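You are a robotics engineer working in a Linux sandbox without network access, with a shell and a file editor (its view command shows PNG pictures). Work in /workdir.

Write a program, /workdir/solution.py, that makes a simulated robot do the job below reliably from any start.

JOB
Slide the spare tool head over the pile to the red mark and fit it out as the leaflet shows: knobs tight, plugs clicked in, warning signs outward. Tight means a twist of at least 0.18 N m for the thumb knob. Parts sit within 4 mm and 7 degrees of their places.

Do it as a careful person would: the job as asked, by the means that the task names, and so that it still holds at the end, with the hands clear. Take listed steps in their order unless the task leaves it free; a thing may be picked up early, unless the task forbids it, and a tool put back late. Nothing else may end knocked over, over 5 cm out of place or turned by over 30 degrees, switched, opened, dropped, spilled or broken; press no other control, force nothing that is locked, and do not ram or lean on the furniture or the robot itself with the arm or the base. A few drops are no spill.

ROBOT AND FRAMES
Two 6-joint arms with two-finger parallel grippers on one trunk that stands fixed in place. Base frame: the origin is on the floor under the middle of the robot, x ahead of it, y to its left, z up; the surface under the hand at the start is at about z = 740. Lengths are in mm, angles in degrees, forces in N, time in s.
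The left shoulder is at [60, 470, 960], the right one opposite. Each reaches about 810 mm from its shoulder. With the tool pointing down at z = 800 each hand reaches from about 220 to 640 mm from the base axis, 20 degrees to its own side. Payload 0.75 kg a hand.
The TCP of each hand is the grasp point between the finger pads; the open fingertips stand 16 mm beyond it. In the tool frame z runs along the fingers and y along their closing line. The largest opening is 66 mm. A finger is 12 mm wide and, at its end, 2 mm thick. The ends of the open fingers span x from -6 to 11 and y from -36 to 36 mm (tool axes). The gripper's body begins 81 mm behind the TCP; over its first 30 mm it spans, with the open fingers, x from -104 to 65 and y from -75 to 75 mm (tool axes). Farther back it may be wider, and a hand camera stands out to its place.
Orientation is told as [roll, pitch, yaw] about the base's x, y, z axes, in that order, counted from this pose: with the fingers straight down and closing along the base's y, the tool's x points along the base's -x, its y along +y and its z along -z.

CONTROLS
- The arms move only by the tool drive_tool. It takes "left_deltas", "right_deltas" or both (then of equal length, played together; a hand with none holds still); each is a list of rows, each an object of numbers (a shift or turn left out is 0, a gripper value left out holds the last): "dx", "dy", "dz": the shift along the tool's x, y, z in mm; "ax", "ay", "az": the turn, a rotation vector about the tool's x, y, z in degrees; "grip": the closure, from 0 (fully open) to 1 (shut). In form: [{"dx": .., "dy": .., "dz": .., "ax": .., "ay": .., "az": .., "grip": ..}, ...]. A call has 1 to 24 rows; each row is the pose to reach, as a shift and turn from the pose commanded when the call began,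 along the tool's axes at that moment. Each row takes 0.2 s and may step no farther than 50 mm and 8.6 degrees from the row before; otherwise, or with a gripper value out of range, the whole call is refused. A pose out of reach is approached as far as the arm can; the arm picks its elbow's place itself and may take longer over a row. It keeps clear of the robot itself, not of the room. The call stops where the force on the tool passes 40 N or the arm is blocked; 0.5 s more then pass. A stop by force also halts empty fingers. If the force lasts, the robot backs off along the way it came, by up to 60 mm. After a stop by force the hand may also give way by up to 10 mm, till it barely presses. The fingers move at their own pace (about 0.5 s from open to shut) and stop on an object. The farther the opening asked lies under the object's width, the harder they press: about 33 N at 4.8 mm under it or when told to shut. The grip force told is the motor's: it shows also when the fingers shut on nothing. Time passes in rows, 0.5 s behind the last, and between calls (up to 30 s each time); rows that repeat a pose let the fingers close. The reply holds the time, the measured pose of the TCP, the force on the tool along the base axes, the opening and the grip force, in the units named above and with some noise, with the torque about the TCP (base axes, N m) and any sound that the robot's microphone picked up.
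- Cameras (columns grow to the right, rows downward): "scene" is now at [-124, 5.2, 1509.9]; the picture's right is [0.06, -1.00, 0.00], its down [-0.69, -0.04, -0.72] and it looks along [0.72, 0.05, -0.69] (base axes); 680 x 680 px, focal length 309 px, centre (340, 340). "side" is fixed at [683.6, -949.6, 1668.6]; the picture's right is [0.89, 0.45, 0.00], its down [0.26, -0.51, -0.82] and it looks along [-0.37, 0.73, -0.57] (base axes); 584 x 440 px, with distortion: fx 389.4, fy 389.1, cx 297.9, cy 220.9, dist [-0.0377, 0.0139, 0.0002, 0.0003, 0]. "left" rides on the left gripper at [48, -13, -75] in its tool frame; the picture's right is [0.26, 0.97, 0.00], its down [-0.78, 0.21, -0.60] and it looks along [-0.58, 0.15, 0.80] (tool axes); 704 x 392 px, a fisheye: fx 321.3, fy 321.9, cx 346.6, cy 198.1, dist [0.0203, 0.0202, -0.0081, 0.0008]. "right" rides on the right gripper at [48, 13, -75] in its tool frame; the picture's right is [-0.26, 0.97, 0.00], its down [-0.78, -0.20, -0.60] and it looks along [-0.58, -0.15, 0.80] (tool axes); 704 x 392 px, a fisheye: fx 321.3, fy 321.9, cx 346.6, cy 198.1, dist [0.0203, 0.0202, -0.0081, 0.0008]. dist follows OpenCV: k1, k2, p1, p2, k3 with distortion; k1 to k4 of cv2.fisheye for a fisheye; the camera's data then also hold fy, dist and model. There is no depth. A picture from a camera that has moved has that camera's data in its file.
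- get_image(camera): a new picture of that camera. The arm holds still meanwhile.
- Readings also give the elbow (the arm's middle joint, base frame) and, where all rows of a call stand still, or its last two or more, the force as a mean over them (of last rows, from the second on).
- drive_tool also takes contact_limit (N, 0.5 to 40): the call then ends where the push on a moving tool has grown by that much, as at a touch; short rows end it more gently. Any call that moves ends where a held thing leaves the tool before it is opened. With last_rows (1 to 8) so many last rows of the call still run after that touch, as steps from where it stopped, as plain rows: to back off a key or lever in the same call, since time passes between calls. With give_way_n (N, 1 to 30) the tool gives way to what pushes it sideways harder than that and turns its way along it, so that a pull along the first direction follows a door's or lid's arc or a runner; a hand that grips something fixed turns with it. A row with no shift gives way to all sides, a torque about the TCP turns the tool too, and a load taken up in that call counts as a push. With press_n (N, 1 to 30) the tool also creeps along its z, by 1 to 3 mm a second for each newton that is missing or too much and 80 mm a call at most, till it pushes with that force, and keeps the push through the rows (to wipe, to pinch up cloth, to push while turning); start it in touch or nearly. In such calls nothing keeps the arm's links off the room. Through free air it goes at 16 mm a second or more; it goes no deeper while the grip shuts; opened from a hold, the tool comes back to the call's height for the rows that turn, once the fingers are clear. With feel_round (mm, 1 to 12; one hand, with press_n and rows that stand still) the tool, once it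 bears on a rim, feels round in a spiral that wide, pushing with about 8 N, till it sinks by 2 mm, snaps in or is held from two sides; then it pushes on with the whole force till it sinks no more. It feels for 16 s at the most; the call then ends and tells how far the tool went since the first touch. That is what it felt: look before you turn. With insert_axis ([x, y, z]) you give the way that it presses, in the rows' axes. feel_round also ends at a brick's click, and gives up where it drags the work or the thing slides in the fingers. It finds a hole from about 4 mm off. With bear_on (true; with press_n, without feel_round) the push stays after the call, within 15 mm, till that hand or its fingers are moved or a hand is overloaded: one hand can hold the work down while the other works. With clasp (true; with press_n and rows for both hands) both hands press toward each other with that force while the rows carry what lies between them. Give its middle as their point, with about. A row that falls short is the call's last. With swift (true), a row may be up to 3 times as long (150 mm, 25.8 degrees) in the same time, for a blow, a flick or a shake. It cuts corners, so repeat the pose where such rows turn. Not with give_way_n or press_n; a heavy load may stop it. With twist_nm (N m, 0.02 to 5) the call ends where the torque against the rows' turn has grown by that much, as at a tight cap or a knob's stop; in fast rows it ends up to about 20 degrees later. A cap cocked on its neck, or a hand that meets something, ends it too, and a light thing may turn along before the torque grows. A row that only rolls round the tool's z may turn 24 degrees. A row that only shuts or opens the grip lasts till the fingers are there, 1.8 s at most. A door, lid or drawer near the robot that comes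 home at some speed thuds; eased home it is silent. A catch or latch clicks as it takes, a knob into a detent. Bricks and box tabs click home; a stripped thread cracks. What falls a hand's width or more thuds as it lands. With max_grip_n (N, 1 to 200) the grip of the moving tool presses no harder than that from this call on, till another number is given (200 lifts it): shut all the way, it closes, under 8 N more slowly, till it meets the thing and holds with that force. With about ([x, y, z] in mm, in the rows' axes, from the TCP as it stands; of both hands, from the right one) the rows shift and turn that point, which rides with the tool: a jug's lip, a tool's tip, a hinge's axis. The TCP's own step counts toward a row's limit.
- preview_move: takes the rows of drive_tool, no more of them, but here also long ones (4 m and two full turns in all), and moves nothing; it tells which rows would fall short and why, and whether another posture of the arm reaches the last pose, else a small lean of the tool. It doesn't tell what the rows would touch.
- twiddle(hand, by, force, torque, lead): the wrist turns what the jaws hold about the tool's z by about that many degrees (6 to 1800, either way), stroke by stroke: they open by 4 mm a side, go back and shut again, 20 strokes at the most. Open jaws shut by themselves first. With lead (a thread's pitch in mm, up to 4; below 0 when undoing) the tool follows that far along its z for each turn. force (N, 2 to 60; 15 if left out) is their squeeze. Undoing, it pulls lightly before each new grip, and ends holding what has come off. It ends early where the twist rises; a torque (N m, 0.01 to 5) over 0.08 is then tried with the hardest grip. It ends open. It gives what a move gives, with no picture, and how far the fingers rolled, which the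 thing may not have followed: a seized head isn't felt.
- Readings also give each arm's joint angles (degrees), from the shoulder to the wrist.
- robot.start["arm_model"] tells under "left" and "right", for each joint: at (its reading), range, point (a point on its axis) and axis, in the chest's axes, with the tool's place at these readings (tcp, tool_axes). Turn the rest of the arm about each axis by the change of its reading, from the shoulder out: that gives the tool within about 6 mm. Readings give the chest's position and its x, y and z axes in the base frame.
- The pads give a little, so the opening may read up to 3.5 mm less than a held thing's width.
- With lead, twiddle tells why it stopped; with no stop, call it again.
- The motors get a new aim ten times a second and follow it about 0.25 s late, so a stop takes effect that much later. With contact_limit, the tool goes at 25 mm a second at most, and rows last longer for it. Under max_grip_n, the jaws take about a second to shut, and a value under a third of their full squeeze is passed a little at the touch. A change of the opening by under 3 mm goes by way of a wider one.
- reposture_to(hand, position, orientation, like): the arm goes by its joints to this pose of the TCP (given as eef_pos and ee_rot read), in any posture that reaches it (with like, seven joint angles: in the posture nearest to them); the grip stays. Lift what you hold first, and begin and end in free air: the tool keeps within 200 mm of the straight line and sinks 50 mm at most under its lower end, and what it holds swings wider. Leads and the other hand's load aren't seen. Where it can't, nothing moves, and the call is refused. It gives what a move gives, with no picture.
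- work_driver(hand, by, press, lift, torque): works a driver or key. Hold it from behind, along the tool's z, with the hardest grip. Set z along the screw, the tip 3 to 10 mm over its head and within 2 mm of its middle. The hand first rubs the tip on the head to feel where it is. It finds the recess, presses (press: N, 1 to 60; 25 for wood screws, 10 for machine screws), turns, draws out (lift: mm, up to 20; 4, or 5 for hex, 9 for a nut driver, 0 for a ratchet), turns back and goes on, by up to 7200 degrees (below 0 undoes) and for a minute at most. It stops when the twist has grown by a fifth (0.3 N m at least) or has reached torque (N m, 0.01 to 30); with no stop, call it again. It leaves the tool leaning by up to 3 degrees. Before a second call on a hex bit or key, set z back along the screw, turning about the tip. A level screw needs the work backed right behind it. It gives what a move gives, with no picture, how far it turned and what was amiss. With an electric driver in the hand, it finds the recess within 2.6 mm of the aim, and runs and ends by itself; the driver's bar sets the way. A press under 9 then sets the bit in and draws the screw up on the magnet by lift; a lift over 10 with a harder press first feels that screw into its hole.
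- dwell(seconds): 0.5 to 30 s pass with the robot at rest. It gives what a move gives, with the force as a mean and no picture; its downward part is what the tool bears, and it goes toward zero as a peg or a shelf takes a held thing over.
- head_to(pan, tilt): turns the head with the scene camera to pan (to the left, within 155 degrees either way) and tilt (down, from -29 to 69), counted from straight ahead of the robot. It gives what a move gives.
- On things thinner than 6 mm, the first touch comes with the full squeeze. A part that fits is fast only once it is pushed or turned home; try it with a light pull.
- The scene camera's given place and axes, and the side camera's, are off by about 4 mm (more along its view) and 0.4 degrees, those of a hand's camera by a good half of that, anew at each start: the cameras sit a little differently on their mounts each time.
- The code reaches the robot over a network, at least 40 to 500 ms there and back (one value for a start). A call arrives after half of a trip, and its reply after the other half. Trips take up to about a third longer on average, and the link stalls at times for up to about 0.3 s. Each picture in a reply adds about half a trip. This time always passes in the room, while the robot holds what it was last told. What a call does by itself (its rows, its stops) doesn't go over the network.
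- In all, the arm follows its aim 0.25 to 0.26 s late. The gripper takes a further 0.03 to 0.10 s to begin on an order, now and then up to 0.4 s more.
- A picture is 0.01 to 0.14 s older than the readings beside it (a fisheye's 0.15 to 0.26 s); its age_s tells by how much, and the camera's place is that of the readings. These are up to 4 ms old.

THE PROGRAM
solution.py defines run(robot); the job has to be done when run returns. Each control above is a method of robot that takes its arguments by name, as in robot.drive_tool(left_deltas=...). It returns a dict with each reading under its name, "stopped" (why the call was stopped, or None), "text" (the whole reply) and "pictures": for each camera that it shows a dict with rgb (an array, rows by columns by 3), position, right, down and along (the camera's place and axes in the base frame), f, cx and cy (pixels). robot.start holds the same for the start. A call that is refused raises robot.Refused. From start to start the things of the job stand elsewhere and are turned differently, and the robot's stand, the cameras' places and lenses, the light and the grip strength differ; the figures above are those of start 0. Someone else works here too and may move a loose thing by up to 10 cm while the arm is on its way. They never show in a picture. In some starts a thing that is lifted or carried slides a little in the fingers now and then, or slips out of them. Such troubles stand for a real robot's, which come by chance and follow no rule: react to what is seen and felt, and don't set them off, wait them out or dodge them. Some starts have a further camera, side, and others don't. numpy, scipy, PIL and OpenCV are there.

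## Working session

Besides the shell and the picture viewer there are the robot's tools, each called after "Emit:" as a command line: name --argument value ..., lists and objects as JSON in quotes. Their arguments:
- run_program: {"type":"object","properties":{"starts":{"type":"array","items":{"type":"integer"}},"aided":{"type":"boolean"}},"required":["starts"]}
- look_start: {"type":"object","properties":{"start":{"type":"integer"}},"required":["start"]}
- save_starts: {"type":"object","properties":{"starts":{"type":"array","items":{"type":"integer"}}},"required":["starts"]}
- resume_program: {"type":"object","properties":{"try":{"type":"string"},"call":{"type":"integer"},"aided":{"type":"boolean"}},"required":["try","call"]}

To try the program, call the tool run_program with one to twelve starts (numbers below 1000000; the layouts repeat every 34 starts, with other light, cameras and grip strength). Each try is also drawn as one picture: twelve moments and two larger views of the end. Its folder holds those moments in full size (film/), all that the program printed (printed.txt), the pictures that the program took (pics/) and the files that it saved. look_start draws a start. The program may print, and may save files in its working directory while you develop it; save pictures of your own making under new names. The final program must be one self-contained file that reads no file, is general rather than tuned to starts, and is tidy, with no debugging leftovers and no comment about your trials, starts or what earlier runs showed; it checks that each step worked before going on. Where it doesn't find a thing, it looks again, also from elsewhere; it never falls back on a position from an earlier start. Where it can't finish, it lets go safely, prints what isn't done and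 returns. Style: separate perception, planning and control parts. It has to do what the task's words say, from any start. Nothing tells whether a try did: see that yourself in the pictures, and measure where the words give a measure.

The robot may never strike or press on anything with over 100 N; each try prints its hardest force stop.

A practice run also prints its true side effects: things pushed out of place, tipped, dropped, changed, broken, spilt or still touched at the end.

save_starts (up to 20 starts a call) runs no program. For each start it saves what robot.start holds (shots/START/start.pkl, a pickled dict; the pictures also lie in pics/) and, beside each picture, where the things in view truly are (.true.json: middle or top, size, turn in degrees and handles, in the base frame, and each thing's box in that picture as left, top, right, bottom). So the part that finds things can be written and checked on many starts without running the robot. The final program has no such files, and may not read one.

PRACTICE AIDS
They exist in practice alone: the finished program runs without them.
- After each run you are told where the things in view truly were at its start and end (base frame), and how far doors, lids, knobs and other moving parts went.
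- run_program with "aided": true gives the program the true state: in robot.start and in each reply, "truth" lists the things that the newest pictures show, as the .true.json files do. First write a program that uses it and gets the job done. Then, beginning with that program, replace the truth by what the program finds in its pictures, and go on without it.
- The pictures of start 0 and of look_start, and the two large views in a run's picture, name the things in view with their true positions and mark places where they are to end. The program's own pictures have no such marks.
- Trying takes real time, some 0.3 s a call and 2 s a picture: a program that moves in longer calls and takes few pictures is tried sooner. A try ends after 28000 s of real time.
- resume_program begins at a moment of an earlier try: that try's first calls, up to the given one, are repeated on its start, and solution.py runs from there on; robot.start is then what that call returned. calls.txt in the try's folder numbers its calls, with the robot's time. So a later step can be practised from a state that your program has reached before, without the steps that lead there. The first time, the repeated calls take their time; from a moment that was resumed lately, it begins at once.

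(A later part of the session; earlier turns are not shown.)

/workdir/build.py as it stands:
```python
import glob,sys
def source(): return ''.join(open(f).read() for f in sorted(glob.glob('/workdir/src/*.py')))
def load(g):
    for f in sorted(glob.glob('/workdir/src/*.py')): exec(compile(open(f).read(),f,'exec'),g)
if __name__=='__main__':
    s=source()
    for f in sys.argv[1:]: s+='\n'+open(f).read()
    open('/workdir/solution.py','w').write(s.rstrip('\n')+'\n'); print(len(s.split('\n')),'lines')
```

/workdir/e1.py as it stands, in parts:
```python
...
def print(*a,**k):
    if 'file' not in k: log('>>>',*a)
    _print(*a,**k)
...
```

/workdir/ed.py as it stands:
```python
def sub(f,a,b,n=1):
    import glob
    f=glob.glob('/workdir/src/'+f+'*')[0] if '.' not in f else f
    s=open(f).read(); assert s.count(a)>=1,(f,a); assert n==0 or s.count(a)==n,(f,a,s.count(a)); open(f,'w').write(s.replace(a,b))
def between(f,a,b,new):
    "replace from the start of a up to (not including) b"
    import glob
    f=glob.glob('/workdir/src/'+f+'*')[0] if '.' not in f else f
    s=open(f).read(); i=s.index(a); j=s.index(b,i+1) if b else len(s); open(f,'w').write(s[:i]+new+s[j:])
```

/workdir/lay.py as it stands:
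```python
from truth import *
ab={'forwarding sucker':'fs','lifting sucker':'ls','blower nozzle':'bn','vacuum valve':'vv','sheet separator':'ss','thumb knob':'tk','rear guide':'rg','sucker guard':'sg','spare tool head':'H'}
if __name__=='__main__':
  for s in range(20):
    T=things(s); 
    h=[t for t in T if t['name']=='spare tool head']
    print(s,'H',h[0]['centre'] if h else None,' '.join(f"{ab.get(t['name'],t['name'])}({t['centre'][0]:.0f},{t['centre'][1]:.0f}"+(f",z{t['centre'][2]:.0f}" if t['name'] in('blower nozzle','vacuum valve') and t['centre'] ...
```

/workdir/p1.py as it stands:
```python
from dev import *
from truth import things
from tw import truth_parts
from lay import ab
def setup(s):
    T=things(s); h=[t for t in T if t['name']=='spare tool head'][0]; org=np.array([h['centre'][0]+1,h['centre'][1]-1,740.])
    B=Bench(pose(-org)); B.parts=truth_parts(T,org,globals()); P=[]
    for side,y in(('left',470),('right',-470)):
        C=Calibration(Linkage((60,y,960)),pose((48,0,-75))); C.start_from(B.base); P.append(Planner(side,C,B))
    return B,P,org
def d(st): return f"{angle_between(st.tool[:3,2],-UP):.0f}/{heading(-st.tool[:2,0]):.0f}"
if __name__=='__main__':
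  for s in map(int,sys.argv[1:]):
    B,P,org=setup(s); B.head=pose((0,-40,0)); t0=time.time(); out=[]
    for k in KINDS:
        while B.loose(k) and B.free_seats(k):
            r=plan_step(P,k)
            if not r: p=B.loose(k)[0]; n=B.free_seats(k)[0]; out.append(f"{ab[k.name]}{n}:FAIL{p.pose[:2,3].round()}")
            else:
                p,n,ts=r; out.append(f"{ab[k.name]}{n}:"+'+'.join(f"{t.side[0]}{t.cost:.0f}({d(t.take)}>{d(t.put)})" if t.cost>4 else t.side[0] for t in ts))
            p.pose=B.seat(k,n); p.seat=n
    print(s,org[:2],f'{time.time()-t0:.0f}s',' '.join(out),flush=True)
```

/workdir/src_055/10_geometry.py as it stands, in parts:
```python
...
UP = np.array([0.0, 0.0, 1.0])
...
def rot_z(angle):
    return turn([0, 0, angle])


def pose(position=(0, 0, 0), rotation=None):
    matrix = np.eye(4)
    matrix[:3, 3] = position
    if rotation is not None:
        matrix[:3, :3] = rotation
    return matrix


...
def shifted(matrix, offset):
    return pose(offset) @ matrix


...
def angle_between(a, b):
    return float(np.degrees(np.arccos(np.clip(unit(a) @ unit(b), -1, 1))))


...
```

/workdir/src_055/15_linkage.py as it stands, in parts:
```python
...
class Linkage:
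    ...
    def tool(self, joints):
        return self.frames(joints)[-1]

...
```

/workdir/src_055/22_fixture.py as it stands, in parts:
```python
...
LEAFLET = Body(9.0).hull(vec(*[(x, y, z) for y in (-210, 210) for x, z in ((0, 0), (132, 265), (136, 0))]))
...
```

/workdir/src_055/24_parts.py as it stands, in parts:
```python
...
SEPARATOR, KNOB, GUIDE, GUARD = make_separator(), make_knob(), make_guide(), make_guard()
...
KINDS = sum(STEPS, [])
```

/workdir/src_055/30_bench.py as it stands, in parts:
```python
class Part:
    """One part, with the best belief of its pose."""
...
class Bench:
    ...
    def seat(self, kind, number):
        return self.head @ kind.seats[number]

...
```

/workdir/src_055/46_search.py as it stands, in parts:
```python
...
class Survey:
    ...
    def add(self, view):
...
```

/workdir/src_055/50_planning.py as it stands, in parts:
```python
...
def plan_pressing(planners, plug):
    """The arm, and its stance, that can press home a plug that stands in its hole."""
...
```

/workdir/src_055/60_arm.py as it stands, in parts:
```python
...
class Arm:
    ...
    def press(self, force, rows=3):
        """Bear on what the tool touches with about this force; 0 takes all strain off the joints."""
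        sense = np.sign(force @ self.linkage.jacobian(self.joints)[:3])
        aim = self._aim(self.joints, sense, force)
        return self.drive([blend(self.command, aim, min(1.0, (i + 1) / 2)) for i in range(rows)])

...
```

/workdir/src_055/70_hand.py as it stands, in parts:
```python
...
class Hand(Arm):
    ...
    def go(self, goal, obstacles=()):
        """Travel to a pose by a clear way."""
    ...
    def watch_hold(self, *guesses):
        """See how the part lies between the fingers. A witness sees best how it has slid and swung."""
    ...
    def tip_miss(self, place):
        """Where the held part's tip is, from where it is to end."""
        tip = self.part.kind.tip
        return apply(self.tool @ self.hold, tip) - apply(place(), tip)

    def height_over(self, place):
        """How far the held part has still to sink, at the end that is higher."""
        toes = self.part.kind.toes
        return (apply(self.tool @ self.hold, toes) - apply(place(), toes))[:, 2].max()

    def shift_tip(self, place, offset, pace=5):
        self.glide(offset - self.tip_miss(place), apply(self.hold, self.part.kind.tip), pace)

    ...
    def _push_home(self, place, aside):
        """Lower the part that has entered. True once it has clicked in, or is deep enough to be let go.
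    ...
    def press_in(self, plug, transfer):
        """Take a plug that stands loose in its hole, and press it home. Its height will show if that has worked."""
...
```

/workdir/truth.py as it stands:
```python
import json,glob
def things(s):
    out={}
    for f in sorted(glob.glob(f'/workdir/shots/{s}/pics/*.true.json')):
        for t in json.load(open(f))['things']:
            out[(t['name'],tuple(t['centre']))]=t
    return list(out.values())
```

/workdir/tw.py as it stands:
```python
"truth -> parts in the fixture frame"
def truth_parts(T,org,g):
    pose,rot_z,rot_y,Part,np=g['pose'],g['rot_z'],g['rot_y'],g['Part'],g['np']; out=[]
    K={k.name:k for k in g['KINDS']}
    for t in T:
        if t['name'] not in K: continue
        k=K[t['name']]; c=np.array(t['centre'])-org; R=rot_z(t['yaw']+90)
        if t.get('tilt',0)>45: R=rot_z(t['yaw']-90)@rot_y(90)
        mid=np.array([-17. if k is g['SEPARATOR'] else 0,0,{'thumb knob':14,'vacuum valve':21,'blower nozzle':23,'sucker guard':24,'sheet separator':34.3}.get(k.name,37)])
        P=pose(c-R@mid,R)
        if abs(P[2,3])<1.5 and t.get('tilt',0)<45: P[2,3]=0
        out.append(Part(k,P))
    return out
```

View /workdir/v/a.png

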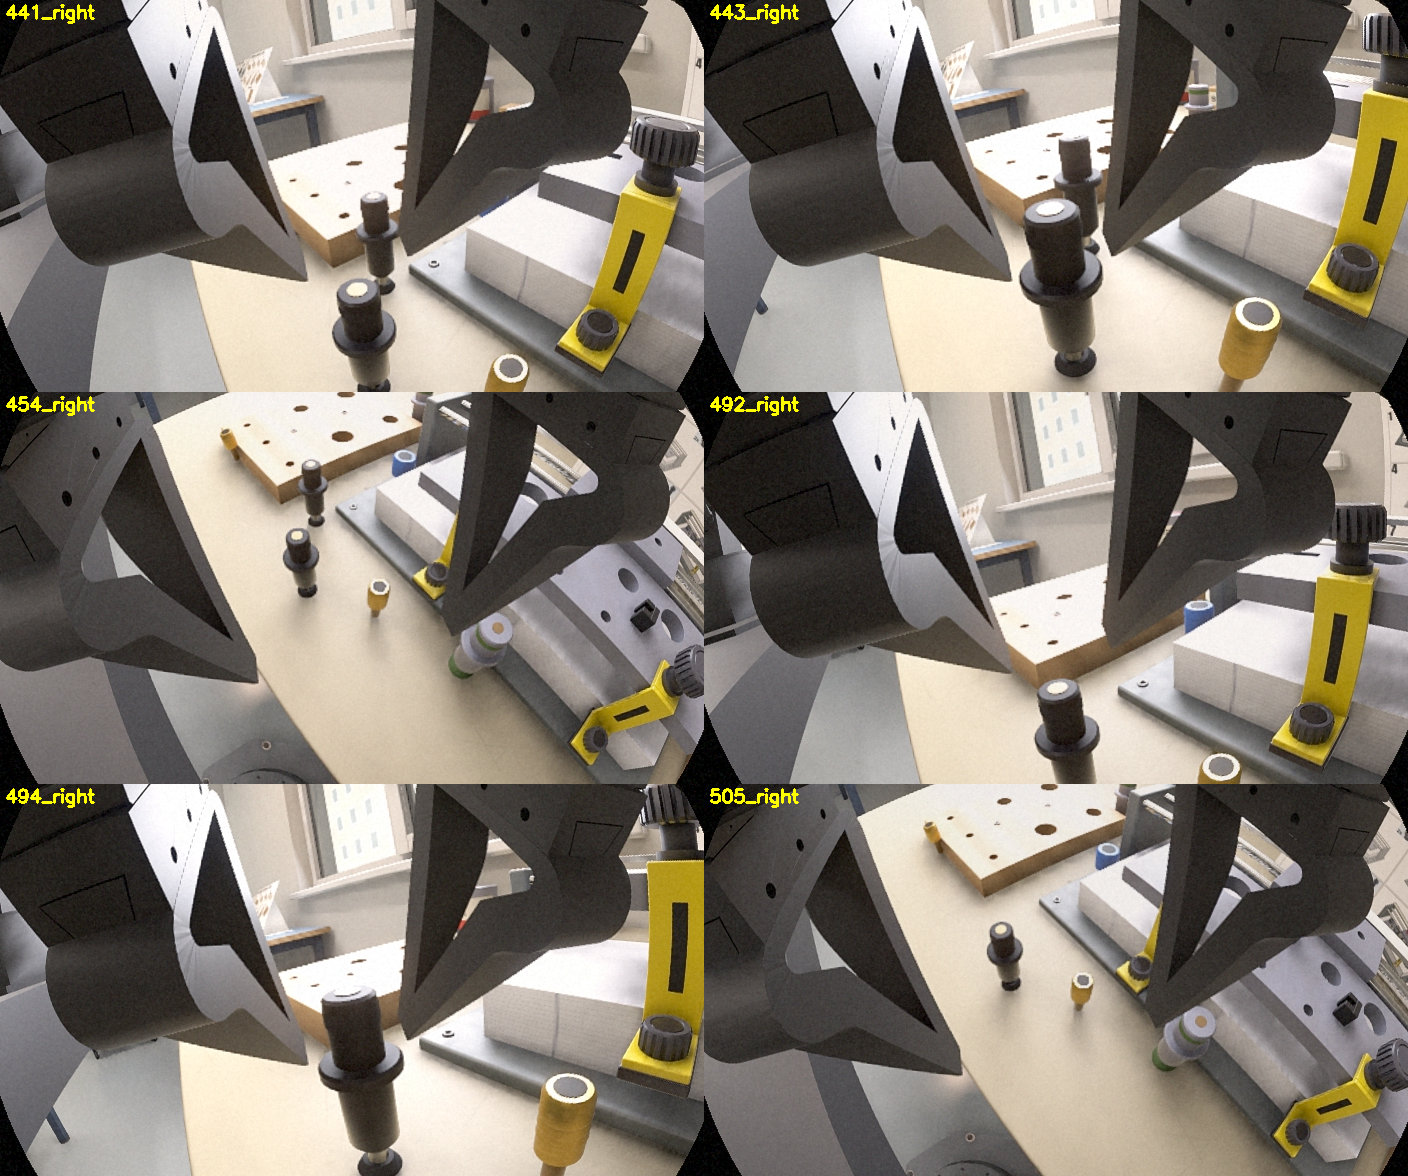

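```bash
cd /workdir && grep -c pressin runs/04*/log.txt runs/05*/log.txt | grep -v ":0"; for f in $(grep -l pressin runs/04*/log.txt runs/05*/log.txt | tail -2); do grep -m1 -B3 -A9 pressin $f | cut -c1-130; done
python - <<'E'
from ed import *
between('70','    def _push_home(','    def press_in(','''    def _push_home(self, place, aside):
        """Lower the part that has entered. True once it has clicked in, or is deep enough to be let go.

        A plug that wedges, or from which nearly level fingers would slide off, is let go and pressed with a new grip.
        """
        kind = self.part.kind
        while self.tip_miss(place)[2] > kind.short + 1.5 and not self.clicked:
            height = self.tip_miss(place)[2]
            self.shift_tip(place, max(kind.short, height - 15) * UP + aside)
            if self.tip_miss(place)[2] > height - 1:
                break
        if kind is GUARD:       # it swings in the fingers where one end is held up
            self.watch_hold()
        if not kind.clicks:
            return self.height_over(place) < kind.short + 4
        if angle_between(self.tool[:3, 2], -UP) <= 66:
            self._click()
        return self.clicked or self.tip_miss(place)[2] < kind.entry / 2

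    def _click(self):
        for force in (6, 12, 18, 24):
            if not self.clicked:
                self.press(-force * UP)

''')
E
cat > r37.py <<'E'
from p1 import *
seen=set()
for s in range(34):
    B,P,org=setup(s)
    if tuple(org) in seen: continue
    seen.add(tuple(org)); B.head=pose((0,-40,0)); B.leaflet=LEAFLET,pose((195,-100,0),rot_z(-3)); B.parts=[]; out=[]
    for k in KINDS[:6]:
        for n in range(len(k.seats)):
            p=Part(k,B.seat(k,n)); p.seat=n; B.parts.append(p)
    for p in B.parts[-3:]:
        w=p.pose; p.pose=shifted(w,4.6*UP); t=plan_pressing(P,p); p.pose=w
        out.append(f"{t.side[0]}{t.cost:.1f}({d(t.take)})" if t.cost<np.inf else 'NONE')
    print(s,org[:2],*out)
E
python r37.py
```

```text
runs/051_start21/log.txt:1
   tip to [-0.8 0.4 0.0] [0.7 -0.9 4.8] [4.1, -8.2, 9.2]
   tip to [-0.8 0.4 0.0] [0.7 -1.0 4.7] [4.8, -9.2, 9.6]
   [125] seated vv [0.4 -0.3 0.1 0.1 0.1 -0.0] z 97.2 0.75 82 cam 0.79
== pressin 0 right 1 20/40 t 1093.2
   [126] pre [0.1 -0.1 0.0 0.0 0.0 -0.0] 0.86 111 cam (0.76, 267)
   [127] pre [0.0 -0.1 0.0 0.0 0.0 0.0] 0.83 111 cam (0.64, 192)
   squeeze 5 23.2
   grip right 22.5 32.0 [-8.6, -6.5, 0.8]
   press -6.0 [11.9, 10.3, 10.8] [45.6 -69.7 141.2]
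   press -12.0 [3.6, 3.3, 10.4] [44.4 -71.1 139.1]
   ! right 1109.5 ['heard: snap']
   press -18.0 [9.8, 6.9, 16.3] [44.1 -72.4 138.0]
   [128] seated vv [-0.3 -0.4 1.2 0.4 -0.2 -0.0] z 93.7 0.85 102 cam 0.67
0 [490. 120.] l1.9(30/-50) l1.3(20/-50) l1.7(0/-20)
1 [540. -30.] r1.7(30/40) r1.7(10/40) r1.4(20/50)
2 [490.  20.] r1.5(30/40) l1.6(30/-50) r1.3(20/50)
5 [490.  70.] r2.0(40/40) l1.3(20/-50) r1.7(30/50)
6 [440.  20.] r1.4(20/40) l1.3(20/-60) r1.4(20/60)
7 [540.  20.] r1.8(40/40) r1.8(20/40) r1.6(30/50)
8 [ 490. -180.] r1.4(20/20) r1.6(0/20) r1.3(0/40)
11 [590.  70.] r7.4(60/60) l2.3(40/-50) l2.3(30/-40)
13 [490. -30.] r1.3(20/40) r1.7(0/20) r1.3(20/50)
15 [490. -80.] r1.3(20/30) r1.7(0/20) r1.4(0/50)
22 [440.  70.] r1.6(30/50) l1.4(20/-60) r1.4(20/60)
28 [540. 170.] l2.0(30/-30) l1.3(20/-40) l1.7(0/-20)
```

```bash
cd /workdir; ls; ls src; diff -r src src_055
```

```text
__pycache__
a.txt
b.txt
b1.py
b2.py
b3.py
ba0.pkl
ba0.py
build.py
c1.py
crop.py
dev.py
e1.py
e2.py
e3.py
e3_.py
e4.py
e5.py
e6.py
e7.py
ed.py
ed1.py
ed10.py
ed11.py
ed12.py
ed13.py
ed14.py
ed15.py
ed16.py
ed2.py
ed3.py
ed4.py
ed5.py
ed6.py
ed7.py
ed8.py
ed9.py
em.py
em2.py
em3.py
fb.json
fb.py
fix1.pkl
fix2.py
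fix3.pkl
fix3.py
fix4.pkl
fix4.py
fixfit.py
fr.pkl
fr.py
fr2.py
h0.py
h1.py
h2.py
h2a.txt
h2b.txt
h3.py
hh.py
j1.py
j2.py
j3.py
j4.py
j5.py
j6.py
j7.py
k1.py
k2.py
k3.py
k4.py
k5.py
l1.py
lay.py
leaflets.pkl
lg.py
m1.py
m_a.txt
m_b.txt
mkviews.py
mock.py
mont.py
near.py
o1.txt
p1.py
p2.py
p3.py
p4.py
p5.py
partfit.py
partfit2.py
pb.json
pb.py
pba.py
pics
plot.py
pnp7.pkl
pnp7b.pkl
pv.py
r32.py
r33.py
r34.py
r35.py
r36.py
r37.py
rp.py
runs
s1.py
s10.py
s1a.txt
s2.py
s4.py
s5.py
s6.py
s7.py
s8.py
s9.py
shots
solution.py
solution_054.py
solution_055.py
src
src_033
src_042
src_044
src_046
src_047
src_049
src_050
src_052
src_054
src_055
st.py
st2.py
start0
sv.py
t1.py
t2.py
t3.py
t4.py
t5.py
t6.py
truth.py
tw.py
v
views.pkl
vis.py
xarm.py
xlib.py
z1.py
z2.py
z3.py
z4.py
z5.py
z6.py
z7.py
z8.py
zoom.py
00_head.py
10_geometry.py
15_linkage.py
20_models.py
22_fixture.py
24_parts.py
30_bench.py
40_camera.py
42_calibration.py
44_parts_seen.py
46_search.py
50_planning.py
52_sweeping.py
60_arm.py
70_hand.py
80_job.py
diff -r src/70_hand.py src_055/70_hand.py
381c381
<         A plug that wedges, or from which nearly level fingers would slide off, is let go and pressed with a new grip.
---
>         Fingers that are nearly level would slide off a plug as they press. It is let go, to be taken anew.
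393,395c393,395
<         if angle_between(self.tool[:3, 2], -UP) <= 66:
<             self._click()
<         return self.clicked or self.tip_miss(place)[2] < kind.entry / 2
---
>         if angle_between(self.tool[:3, 2], -UP) > 66:
>             return self.tip_miss(place)[2] < kind.entry / 2
>         return self._click()
400a401
>         return self.clicked
```

```bash
cd /workdir; sed -n 300,470p src/70_hand.py
```

```text
        """Set the part's tip into its hole, or onto its stud. Returns the offset that did it.

        The hold is judged beforehand, where the tip does not merge with the hole's wall.
        Each try allows for the way that the tip has strayed in those before.
        """
        kind, strays = self.part.kind, []
        depth = min(5.0, kind.entry - kind.short + 1)

        def before():
            return shifted(place() @ kind.slant, kind.lead_in)

        for aside in SEARCH * (0.6 if kind is GUARD else 1.0):
            if strays:
                aside = aside - np.sum(strays, 0) / (len(strays) + 1)
                self.shift_tip(place, kind.high * UP + kind.lead_in + aside)
                self.watch_hold()
            if not self.bring(before, stance.tool, kind.high):
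                raise Trouble(f"the {kind.name} has slid too far in the fingers")
            over = (kind.entry + 3) * UP + aside
            self.settle_tip(place, over)
            self.look()
            self.settle_tip(place, over)
            for _ in range(2):
                self.shift_tip(place, (kind.entry - depth) * UP + aside, pace=2.5)
                self.watch_hold()
                if not kind.entry - depth / 2 < self.height_over(place) < kind.entry - 0.8:
                    break
            if self.height_over(place) < kind.entry - depth / 2:
                return self.tip_miss(place) * (1, 1, 0)
            strays.append(self.tip_miss(place) * (1, 1, 0) - aside)
            self.shift_tip(place, over + UP)
        raise Trouble(f"the {kind.name} did not go in")

    @contextlib.contextmanager
    def _witnessed(self, place, stance, other):
        """The camera sees a held guard edge-on. So the other hand's watches it from the front, if there is room."""
        if self.part.kind is GUARD:
            self.bring(place, stance.tool, GUARD.high)
            tool = other.planner.vantage(apply(place(), GUARD.middle), self.shape)
            if tool is not None and norm(self.tip_miss(place)) < 50:
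                self.witness = other
                other.look_from(tool, self.shape)
                self.watch_hold()
        try:
            yield
        finally:
            if self.witness:
                self.witness = None
                other.park(self.shape)

    def fit(self, seat, stance, other):
        """Put the held part into one of its seats on the head, and let it go."""
        part, kind = self.part, self.part.kind

        def place():
            return self.bench.seat(kind, seat)

        try:
            with self._witnessed(place, stance, other):
                self._insert(place, stance)
        except Lost:
            if norm((part.pose - place())[:2, 3]) > 25:     # else it may have slid into its seat, as a look will show
                self.back_off(stance)
                raise
        self.back_off(stance)
        part.pose, part.seat, part.fast = shifted(place(), kind.bite * UP * (not self.clicked)), seat, self.clicked

    def _insert(self, place, stance):
        kind = self.part.kind
        for _ in range(3):
            self.clicked = False
            aside = self._enter(place, stance)
            if self._push_home(place, aside):
                return
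            self.shift_tip(place, kind.high * UP + aside)
            self.watch_hold()
        raise Trouble(f"the {kind.name} did not go home")

    def _push_home(self, place, aside):
        """Lower the part that has entered. True once it has clicked in, or is deep enough to be let go.

        A plug that wedges, or from which nearly level fingers would slide off, is let go and pressed with a new grip.
        """
        kind = self.part.kind
        while self.tip_miss(place)[2] > kind.short + 1.5 and not self.clicked:
            height = self.tip_miss(place)[2]
            self.shift_tip(place, max(kind.short, height - 15) * UP + aside)
            if self.tip_miss(place)[2] > height - 1:
                break
        if kind is GUARD:       # it swings in the fingers where one end is held up
            self.watch_hold()
        if not kind.clicks:
            return self.height_over(place) < kind.short + 4
        if angle_between(self.tool[:3, 2], -UP) <= 66:
            self._click()
        return self.clicked or self.tip_miss(place)[2] < kind.entry / 2

    def _click(self):
        for force in (6, 12, 18, 24):
            if not self.clicked:
                self.press(-force * UP)

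    def press_in(self, plug, transfer):
        """Take a plug that stands loose in its hole, and press it home. Its height will show if that has worked."""
        with self._around(plug, transfer.take):
            self.clicked = False
            self._grip(plug, transfer)
            self._click()
        self.back_off(transfer.take)
        plug.pose, plug.fast = self.bench.seat(plug.kind, plug.seat), True

    def square(self, separator, stance):
        """Push a separator's web flat against the plate's edge, which turns it straight."""
        self.set_opening(2)
        self.go(stance.outside)
        self.look()
        self.line(stance.tool)
        self.settle(apply(stance.tool, PINCH), PINCH, vec(2, 1, 1.5))
        x, _, z = apply(inverse(separator.pose) @ self.tool, finger_skins(self.width)).T
        self.glide(vec(WEB_FLUSH - x[z < SEPARATOR.height].max(), 0, 0), pace=2.5)
        self.press(vec(3, 0, 0))
        self.line(stance.tool)
        self.line(stance.outside)

    def sweep(self, plan):
        """Draw the held guard along the lane behind the frame."""
        for _ in range(2):
            way_in, way_out, cost = plan.path(self.hold)
            if cost == np.inf:
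                raise Trouble("the sucker guard has slid too far in the fingers")
            self.go(way_in[0])
            self.watch_hold()
        self.travel(way_in, pace=12)
        self.look()
        self.travel(way_out, pace=3)

    # -- tightening ------------------------------------------------------------------

    def tighten(self, knob, stroke):
        """Turn a knob down its stud, stroke by stroke, till it takes the twist."""
        planned, middle, twists = knob.pose[:3, 3].copy(), len(stroke.tools) // 2, []

        def path():
            return pose(knob.pose[:3, 3] - planned) @ stroke.tools

        self.set_opening(stroke.OPENING)
        self.go(shifted(path()[middle], 25 * UP))
        self.look()
        self.line(path()[middle])
        try:
            self.travel(path()[middle::-1], swift=True)
            for _ in range(3 + int(3000 / stroke.sweep)):
                self._sight_knob(knob)
                knob.fast = self._stroke(knob, path(), stroke, twists)
                self.set_opening(stroke.OPENING)
                if knob.fast:
                    return
                self.travel(path()[::-1], swift=True)
            raise Trouble("a thumb knob did not come tight")
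        finally:
            self.set_opening(stroke.OPENING)
            self.line(shifted(self.tool, 30 * UP))

    def _sight_knob(self, knob):
        where, fit = fit_seated(self.look(), knob, self.bench.things(knob))
        height = where[2, 3] - self.bench.seat(KNOB, knob.seat)[2, 3]
        if fit.support > SEEN and -1.5 < height < THREAD + 3:
            knob.pose[2, 3] = where[2, 3]

    def _stroke(self, knob, tools, stroke, twists):
        """Grip the knob and turn it along the poses. True once the twists that it took are those of a tight knob."""
```

```bash
cd /workdir; cat src/80_job.py
```

```text
# =============================================================================
# Control: the job
# =============================================================================

class Job:
    """Goes through the leaflet's steps with both hands, one hand at a time."""

    # For a hand's calibration: a point of the head (y outward), azimuth aside, lean and distance.
    GAZES = [((0, 0, 100), 0, 5, 260), ((-20, 90, 100), 35, 0, 220), ((0, -40, 100), -35, 20, 200),
             ((-20, 60, 100), -40, -10, 240), ((10, 0, 100), 40, 25, 170), ((-30, 40, 100), 0, -5, 170)]

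    def __init__(self, robot):
        self.bench = Bench(np.eye(4))
        self.hands = {side: Hand(robot, side, self.bench) for side in SIDES}
        self.planners = [hand.planner for hand in self.hands.values()]
        self.busy = None            # the hand that is away from its rest
        self.unsure = []            # the parts that have to be looked for anew
        self.sought = []            # those that were last looked for
        self.sweeps = 0             # how many were made for the kind of part in hand
        self.lookouts, self.cells = {}, None

    def use(self, side):
        hand = self.hands[side]
        if self.busy not in (None, hand):
            self.busy.park()
        self.busy = hand
        return hand

    # -- finding things --------------------------------------------------------------

    def locate(self):
        """Find the fixture; from then on all poses are in its frame."""
        for hand in self.hands.values():
            hand.anchor(hand.rest)
        for yaw, side in itertools.product((0, -15, 15), self.hands):
            hand = self.hands[side]
            for y, azimuth in ((250, -35), (150, -35), (300, -10), (150, 0), (50, -30)):
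                hand.calibration.start_from(np.eye(4))
                hand.travel([pose((380, hand.outward * y, 1040), leaning(hand.outward * azimuth, 0))])
                if find_fixture(hand.picture(), hand.calibration, hand.joints, yaw):
                    self.bench.base, self.busy = hand.calibration.stand, hand
                    return
            hand.calibration.start_from(np.eye(4))
            hand.travel([hand.rest])
        raise Trouble("the spare tool head was not found")

    def calibrate(self, hand):
        """Look at the head from several sides, to learn the arm's errors. Returns the views."""
        views, calibration = [], hand.calibration
        for target, aside, lean, distance in self.GAZES:
            for more in (0, 10, 20):
                tool = hand.planner.gaze(vec(*target) * (1, hand.outward, 1), aside * hand.outward,
                                         lean + more, distance)
                if hand.planner.can_hover(tool):
                    views.append(hand.look_from(tool))
                    hand.drift = np.eye(4)
                    break
        if sum(view.fit is not None for view in views) < 3:
            raise Trouble(f"the {hand.side} camera did not make out the head")
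        calibration.seen_mount = calibration.mount
        for _ in range(2):
            for view in views:
                view.mount = calibration.seen_mount
            changes = [twist_between(calibration.mount, fit_mount(view)[0]) for view in views]
            calibration.seen_mount = nudged(calibration.mount, np.median(changes, 0), calibration.mount[:3, 3])
        self.bench.base = calibration.stand
        self.lookouts[hand.side] = Lookouts(hand.planner, views[-1], self.cells)
        return views

    def overlook(self, side, wishes):
        """Take the view that shows most of the wished cells, and lessen the wishes by it."""
        lookouts = self.lookouts[side]
        number, _ = lookouts.best(wishes)
        lookouts.used(number)
        wishes *= 1 - 0.6 * lookouts.shown[number]
        return self.use(side).look_from(lookouts.tools[number])

    def survey(self):
        """Calibrate each hand, overlook the table with it, and find the leaflet and all parts."""
        cells = self.bench.ground(25).reshape(-1, 3) + 20 * UP
        self.cells = cells[(apply(inverse(self.bench.base), cells)[:, 0] < 810)
                           & (LEAFLET.distance(cells - (220, -80, 0)) > 0)]
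        survey, wishes = Survey(self.bench), np.ones(len(self.cells), np.float32)
        for side in sorted(SIDES, key=lambda side: side != self.busy.side):
            if self.hands[side] is not self.busy:
                self.hands[side].calibration.start_from(self.bench.base)
            for view in self.calibrate(self.use(side)):
                survey.add(view)
            for _ in range(7):
                survey.add(self.overlook(side, wishes))
        leaflet = survey.leaflet()
        if leaflet is not None:
            self.bench.leaflet = LEAFLET, leaflet
        self.search(survey, wishes)

    def search(self, survey, wishes):
        """Find the parts that are missing, or turn out to be, with more and more views."""
        bench = self.bench
        for effort in range(7):
            bench.parts = [part for part in bench.parts if part.seat is not None or not survey.lacks(part.thing)]
            for lying, kind in itertools.product((False, True) if effort else (False,), KINDS[::-1]):
                if survey.views and bench.missing(kind):
                    least = Survey.SURE - 0.025 * effort if lying else Survey.LIKELY
                    known = bench.things() + [bench.leaflet]
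                    found = survey.find(kind, bench.missing(kind), known, lying, least, in_shade=effort > 1)
                    bench.parts += [Part(kind, where) for where in found]
            if not any(map(bench.missing, KINDS)):
                return
            merits = {side: self.lookouts[side].best(wishes)[1] for side in SIDES}
            merits[self.busy.side] *= 1.3
            for _ in range(3):
                survey.add(self.overlook(max(merits, key=merits.get), wishes))

    def search_again(self, parts, spread=90):
        """Forget where some parts were, and look for what is missing, first of all near the first of them."""
        self.bench.parts = [part for part in self.bench.parts if part not in parts]
        self.sought = parts
        for lookouts in self.lookouts.values():
            lookouts.forget()
        near = closeness(self.cells, parts[0].middle, spread) if parts else np.ones(len(self.cells))
        self.search(Survey(self.bench, parts), np.float32(0.02 + near))
        for found, part in itertools.product(self.bench.parts, parts):
            if found.kind is part.kind and norm(found.middle - part.middle) < 8:
                found.mishaps = part.mishaps

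    # -- checking --------------------------------------------------------------------

    def gazes(self, target):
        """Views of a point of the head from the front, with the nearer hand."""
        side = min(SIDES, key=lambda side: norm(self.hands[side].calibration.shoulder - target))
        hand = self.use(side)
        ahead = heading(target - hand.calibration.shoulder)
        for aside, lean in ((-ahead, 25), (0, 15), (-ahead / 2, 35), (-1.5 * ahead, 15)):
            tool = hand.planner.gaze(target, aside, lean, 190)
            if hand.planner.can_hover(tool):
                yield hand.look_from(tool)

    def check(self, part, hand=None):
        """See that a part sits in its seat, and return its twist from there.

        A hand that is there already looks first, unless it sees the part edge-on.
        A part that sits badly counts as loose again.
        """
        tip, seen = pose(part.kind.tip), []
        first = [hand.look()] if hand and part.kind is not GUARD else []
        for view in itertools.chain(first, self.gazes(part.middle)):
            where, fit = fit_seated(view, part, self.bench.things(part))
            if part.kind is GUARD:
                where = Survey(self.bench, [part], [view]).signs_shown(where)
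            miss = twist_between(part.pose @ tip, where @ tip)
            good = norm(miss[:3]) < 2.8 and (np.abs(miss[3:]) < (5, 6.8 if part.kind is GUARD else 5, 25)).all()
            if fit.support > SEEN and fit.count > 40:
                seen.append((fit.support + 0.1 * good, good, miss, where))
                if good and fit.support > 0.55:
                    return miss
        if not seen:
            raise Lost(part, "is not in its seat")
        _, good, miss, where = best(seen)
        if good:
            return miss
        part.pose, part.seat, part.fast = where, None, False
        raise Trouble(f"the {part.kind.name} sits badly")

    def square(self, separator, skew):
        for _ in range(3):
            transfer = plan_squaring(self.planners, separator)
            if abs(skew) < 2.5 or transfer.cost == np.inf:
                return
            hand = self.use(transfer.side)
            hand.square(separator, transfer.take)
            skew = self.check(separator, hand)[5]

    # -- the steps -------------------------------------------------------------------

    def slide_head(self, slack):
        for _ in range(4):
            if abs(self.bench.head_miss) <= slack:
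                return
            transfer = plan_slide(self.planners, self.bench.head_miss)
            if transfer.cost == np.inf:
                break
            self.use(transfer.side).slide(transfer.take)
        raise Trouble("the head does not stand at the mark")

    def trim_head(self):
        """Gauge the head closely, and ease it back to the mark if the work has nudged it."""
        for slack in (1.3, 1.8, 2.5):
            errors = (head_error(view, self.bench) for view in self.gazes(apply(self.bench.head, HANDLE)))
            self.bench.move_head(next(filter(None, errors), 0.0))
            if abs(self.bench.head_miss) <= slack:
                return
            self.slide_head(slack)

    @contextlib.contextmanager
    def handling(self, part, transfer):
        """The hand that has taken the part, from where it was or from the other. Trouble counts against its grasp."""
        hand = self.hands[transfer.side]
        try:
            if transfer.offer:
                with self.handling(part, transfer.offer) as giver:
                    giver.hold_out(transfer.offer.place)
                    try:
                        hand.take_over(giver, transfer)
                    finally:
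                        self.busy = giver if giver.part else hand
            elif not hand.part:
                self.use(hand.side).take(part, transfer)
            yield hand
        except Trouble:
            part.mishaps[hand.side][transfer.grasp] += 1
            raise

    def put_away(self):
        """Put on the table what the busy hand holds, if anything."""
        hand, part = self.busy, self.busy.part
        if part:
            hand.raise_clear()
            transfer = plan_rest(self.planners, hand.side, part, hand.grasp)
            if transfer is None:
                raise Trouble(f"there is no room to put the {part.kind.name} down")
            self.relay(part, transfer)

    def relay(self, part, transfer):
        with self.handling(part, transfer) as hand:
            hand.stand(transfer.place, transfer.put)

    def clear_away(self, parts):
        """Move one of some parts to a free spot on the table. False if none can be moved."""
        for part in parts:
            transfer = Delivery(self.planners, part).aside()
            if transfer.cost < np.inf:
                self.relay(part, transfer)
                return True
        return False

    def deliver(self, part, seat, transfers):
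        """Clear the way, or make the first of the transfers: onto the table, or else into the seat."""
        if self.clear_away(in_the_way(self.bench, part, seat)):
            return
        if len(transfers) > 1:
            return self.relay(part, transfers[0])
        with self.handling(part, transfers[0]) as hand:
            hand.fit(seat, transfers[0].put, self.hands[SIDES[1 - SIDES.index(hand.side)]])
            miss = self.check(part, hand)
            if part.kind is SEPARATOR:
                self.square(part, miss[5])

    def fasten(self, part):
        """Tighten a knob, or press a plug in. False if neither hand can."""
        plan = (plan_stroke if part.kind is KNOB else plan_pressing)(self.planners, part)
        if plan.cost == np.inf:
            return False
        hand = self.use(plan.side)
        if part.kind is KNOB:
            hand.tighten(part, plan)
        else:
            hand.press_in(part, plan)
            self.check(part, hand)
        return True

    def fetch(self, part, guard, transfers, sweep):
        """Do the next thing toward sweeping a part out from behind the frame with the guard."""
        ahead = ahead_in_lane(self.bench, part, sweep.side)
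        if self.clear_away(ahead):
            return
        if len(transfers) > 1:
            return self.relay(guard, transfers[0])
        with self.handling(guard, transfers[0]) as hand:
            hand.sweep(sweep)
            self.sweeps += 1
            self.unsure += [part, *ahead]
            part.pose = shifted(part.pose, (0, (guard.middle - part.middle)[1] + 30 * hand.outward, 0))

    def advance(self, kind):
        """Do the next thing for the parts of a kind. False when there is nothing more to be done."""
        self.put_away()
        if self.unsure:
            parts, self.unsure = self.unsure, []
            self.search_again(parts)
        for part in self.bench.slack([kind]):
            return self.fasten(part)
        self.slide_head(2.5)
        if plan := plan_step(self.planners, kind):
            self.deliver(*plan)
            return True
        for part in self.bench.loose(kind):
            if plan := plan_sweep(self.planners, part, self.sweeps):
                self.fetch(part, *plan)
                return True
        return False

    def fit_all(self, kind):
        spreads, self.sweeps = [150, 400], 0
        for _ in range(26):
            try:
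                if not self.advance(kind):
                    if not (self.bench.missing(kind) and spreads):
                        return
                    self.search_again(self.sought, spreads.pop(0))
            except Trouble as trouble:
                print(f"Trying again: {trouble}.")
                self.unsure += [trouble.part] if isinstance(trouble, Lost) else []

    def undone(self, kinds=KINDS):
        """What is still to be done, in words."""
        left = [f"{len(self.bench.free_seats(kind))} x {kind.name} not fitted"
                for kind in kinds if self.bench.free_seats(kind)]
        return left + [f"a {part.kind.name} is not fast" for part in self.bench.slack(kinds)]

    def work(self):
        self.locate()
        self.survey()
        self.slide_head(1.5)
        for step in STEPS:
            for kind in step:
                self.fit_all(kind)
            if self.undone(step):
                break
        self.trim_head()

    def withdraw(self):
        """Put down what is still held, and draw the hand clear of the work."""
        if self.busy:
            self.put_away()
            self.busy.park()


def run(robot):
    job = Job(robot)
    for stage in (job.work, job.withdraw):
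        try:
            stage()
        except (Trouble, robot.Refused) as trouble:
            print(f"Stopped: {trouble}.")
    undone = ["the head is not at the mark"] * bool(abs(job.bench.head_miss) > 3) + job.undone()
    print("Not done: " + "; ".join(undone) + "." if undone else "The head stands at the mark and is fitted out.")
```

```bash
cd /workdir; python build.py; awk 'length>120' solution.py; wc solution.py; diff solution.py solution_055.py; timeout 400 python mock.py 9 2>&1 | tail -15; rm -rf src_057; cp -r src src_057; cp solution.py solution_057.py
```

```text
3194 lines
  3193  18864 157290 solution.py
2746c2746
<         A plug that wedges, or from which nearly level fingers would slide off, is let go and pressed with a new grip.
---
>         Fingers that are nearly level would slide off a plug as they press. It is let go, to be taken anew.
2758,2760c2758,2760
<         if angle_between(self.tool[:3, 2], -UP) <= 66:
<             self._click()
<         return self.clicked or self.tip_miss(place)[2] < kind.entry / 2
---
>         if angle_between(self.tool[:3, 2], -UP) > 66:
>             return self.tip_miss(place)[2] < kind.entry / 2
>         return self._click()
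2765a2766
>         return self.clicked
== tighten left 0 304.0 t 117.0
== ls 1 left 1 g 8 20/-31 20/-50 cost 1.3 t 167.0
== ls 0 left 1 g 10 40/46 40/-60 cost 2.9 t 184.0
== fs 0 right 1 g 8 20/60 20/40 cost 0.3 t 200.0
== fs 1 left 1 g 8 20/3 20/-40 cost 0.7 t 218.0
== vv 0 left 1 g 1 50/-88 50/160 cost 4.8 t 235.0
== bn 1 right 1 g 30 30/55 30/50 cost 1.8 t 252.0
== bn 0 left 1 g 30 30/-68 30/-50 cost 2.3 t 272.0
== sg 0 right 1 g 8 20/90 20/90 cost 1.7 t 290.0
== rg 0 right 1 g 175 10/90 10/90 cost 1.3 t 311.0
== rg 1 right 2 g 174 0/90 0/130 cost 1.5 t 328.0
== rg 1 left 1 g 260 20/-50 20/-90 cost 0.6 t 342.0
>>> The head stands at the mark and is fitted out.
real time 42 robot 363.0 MB 195 cpu 120
The head stands at the mark and is fitted out.
```

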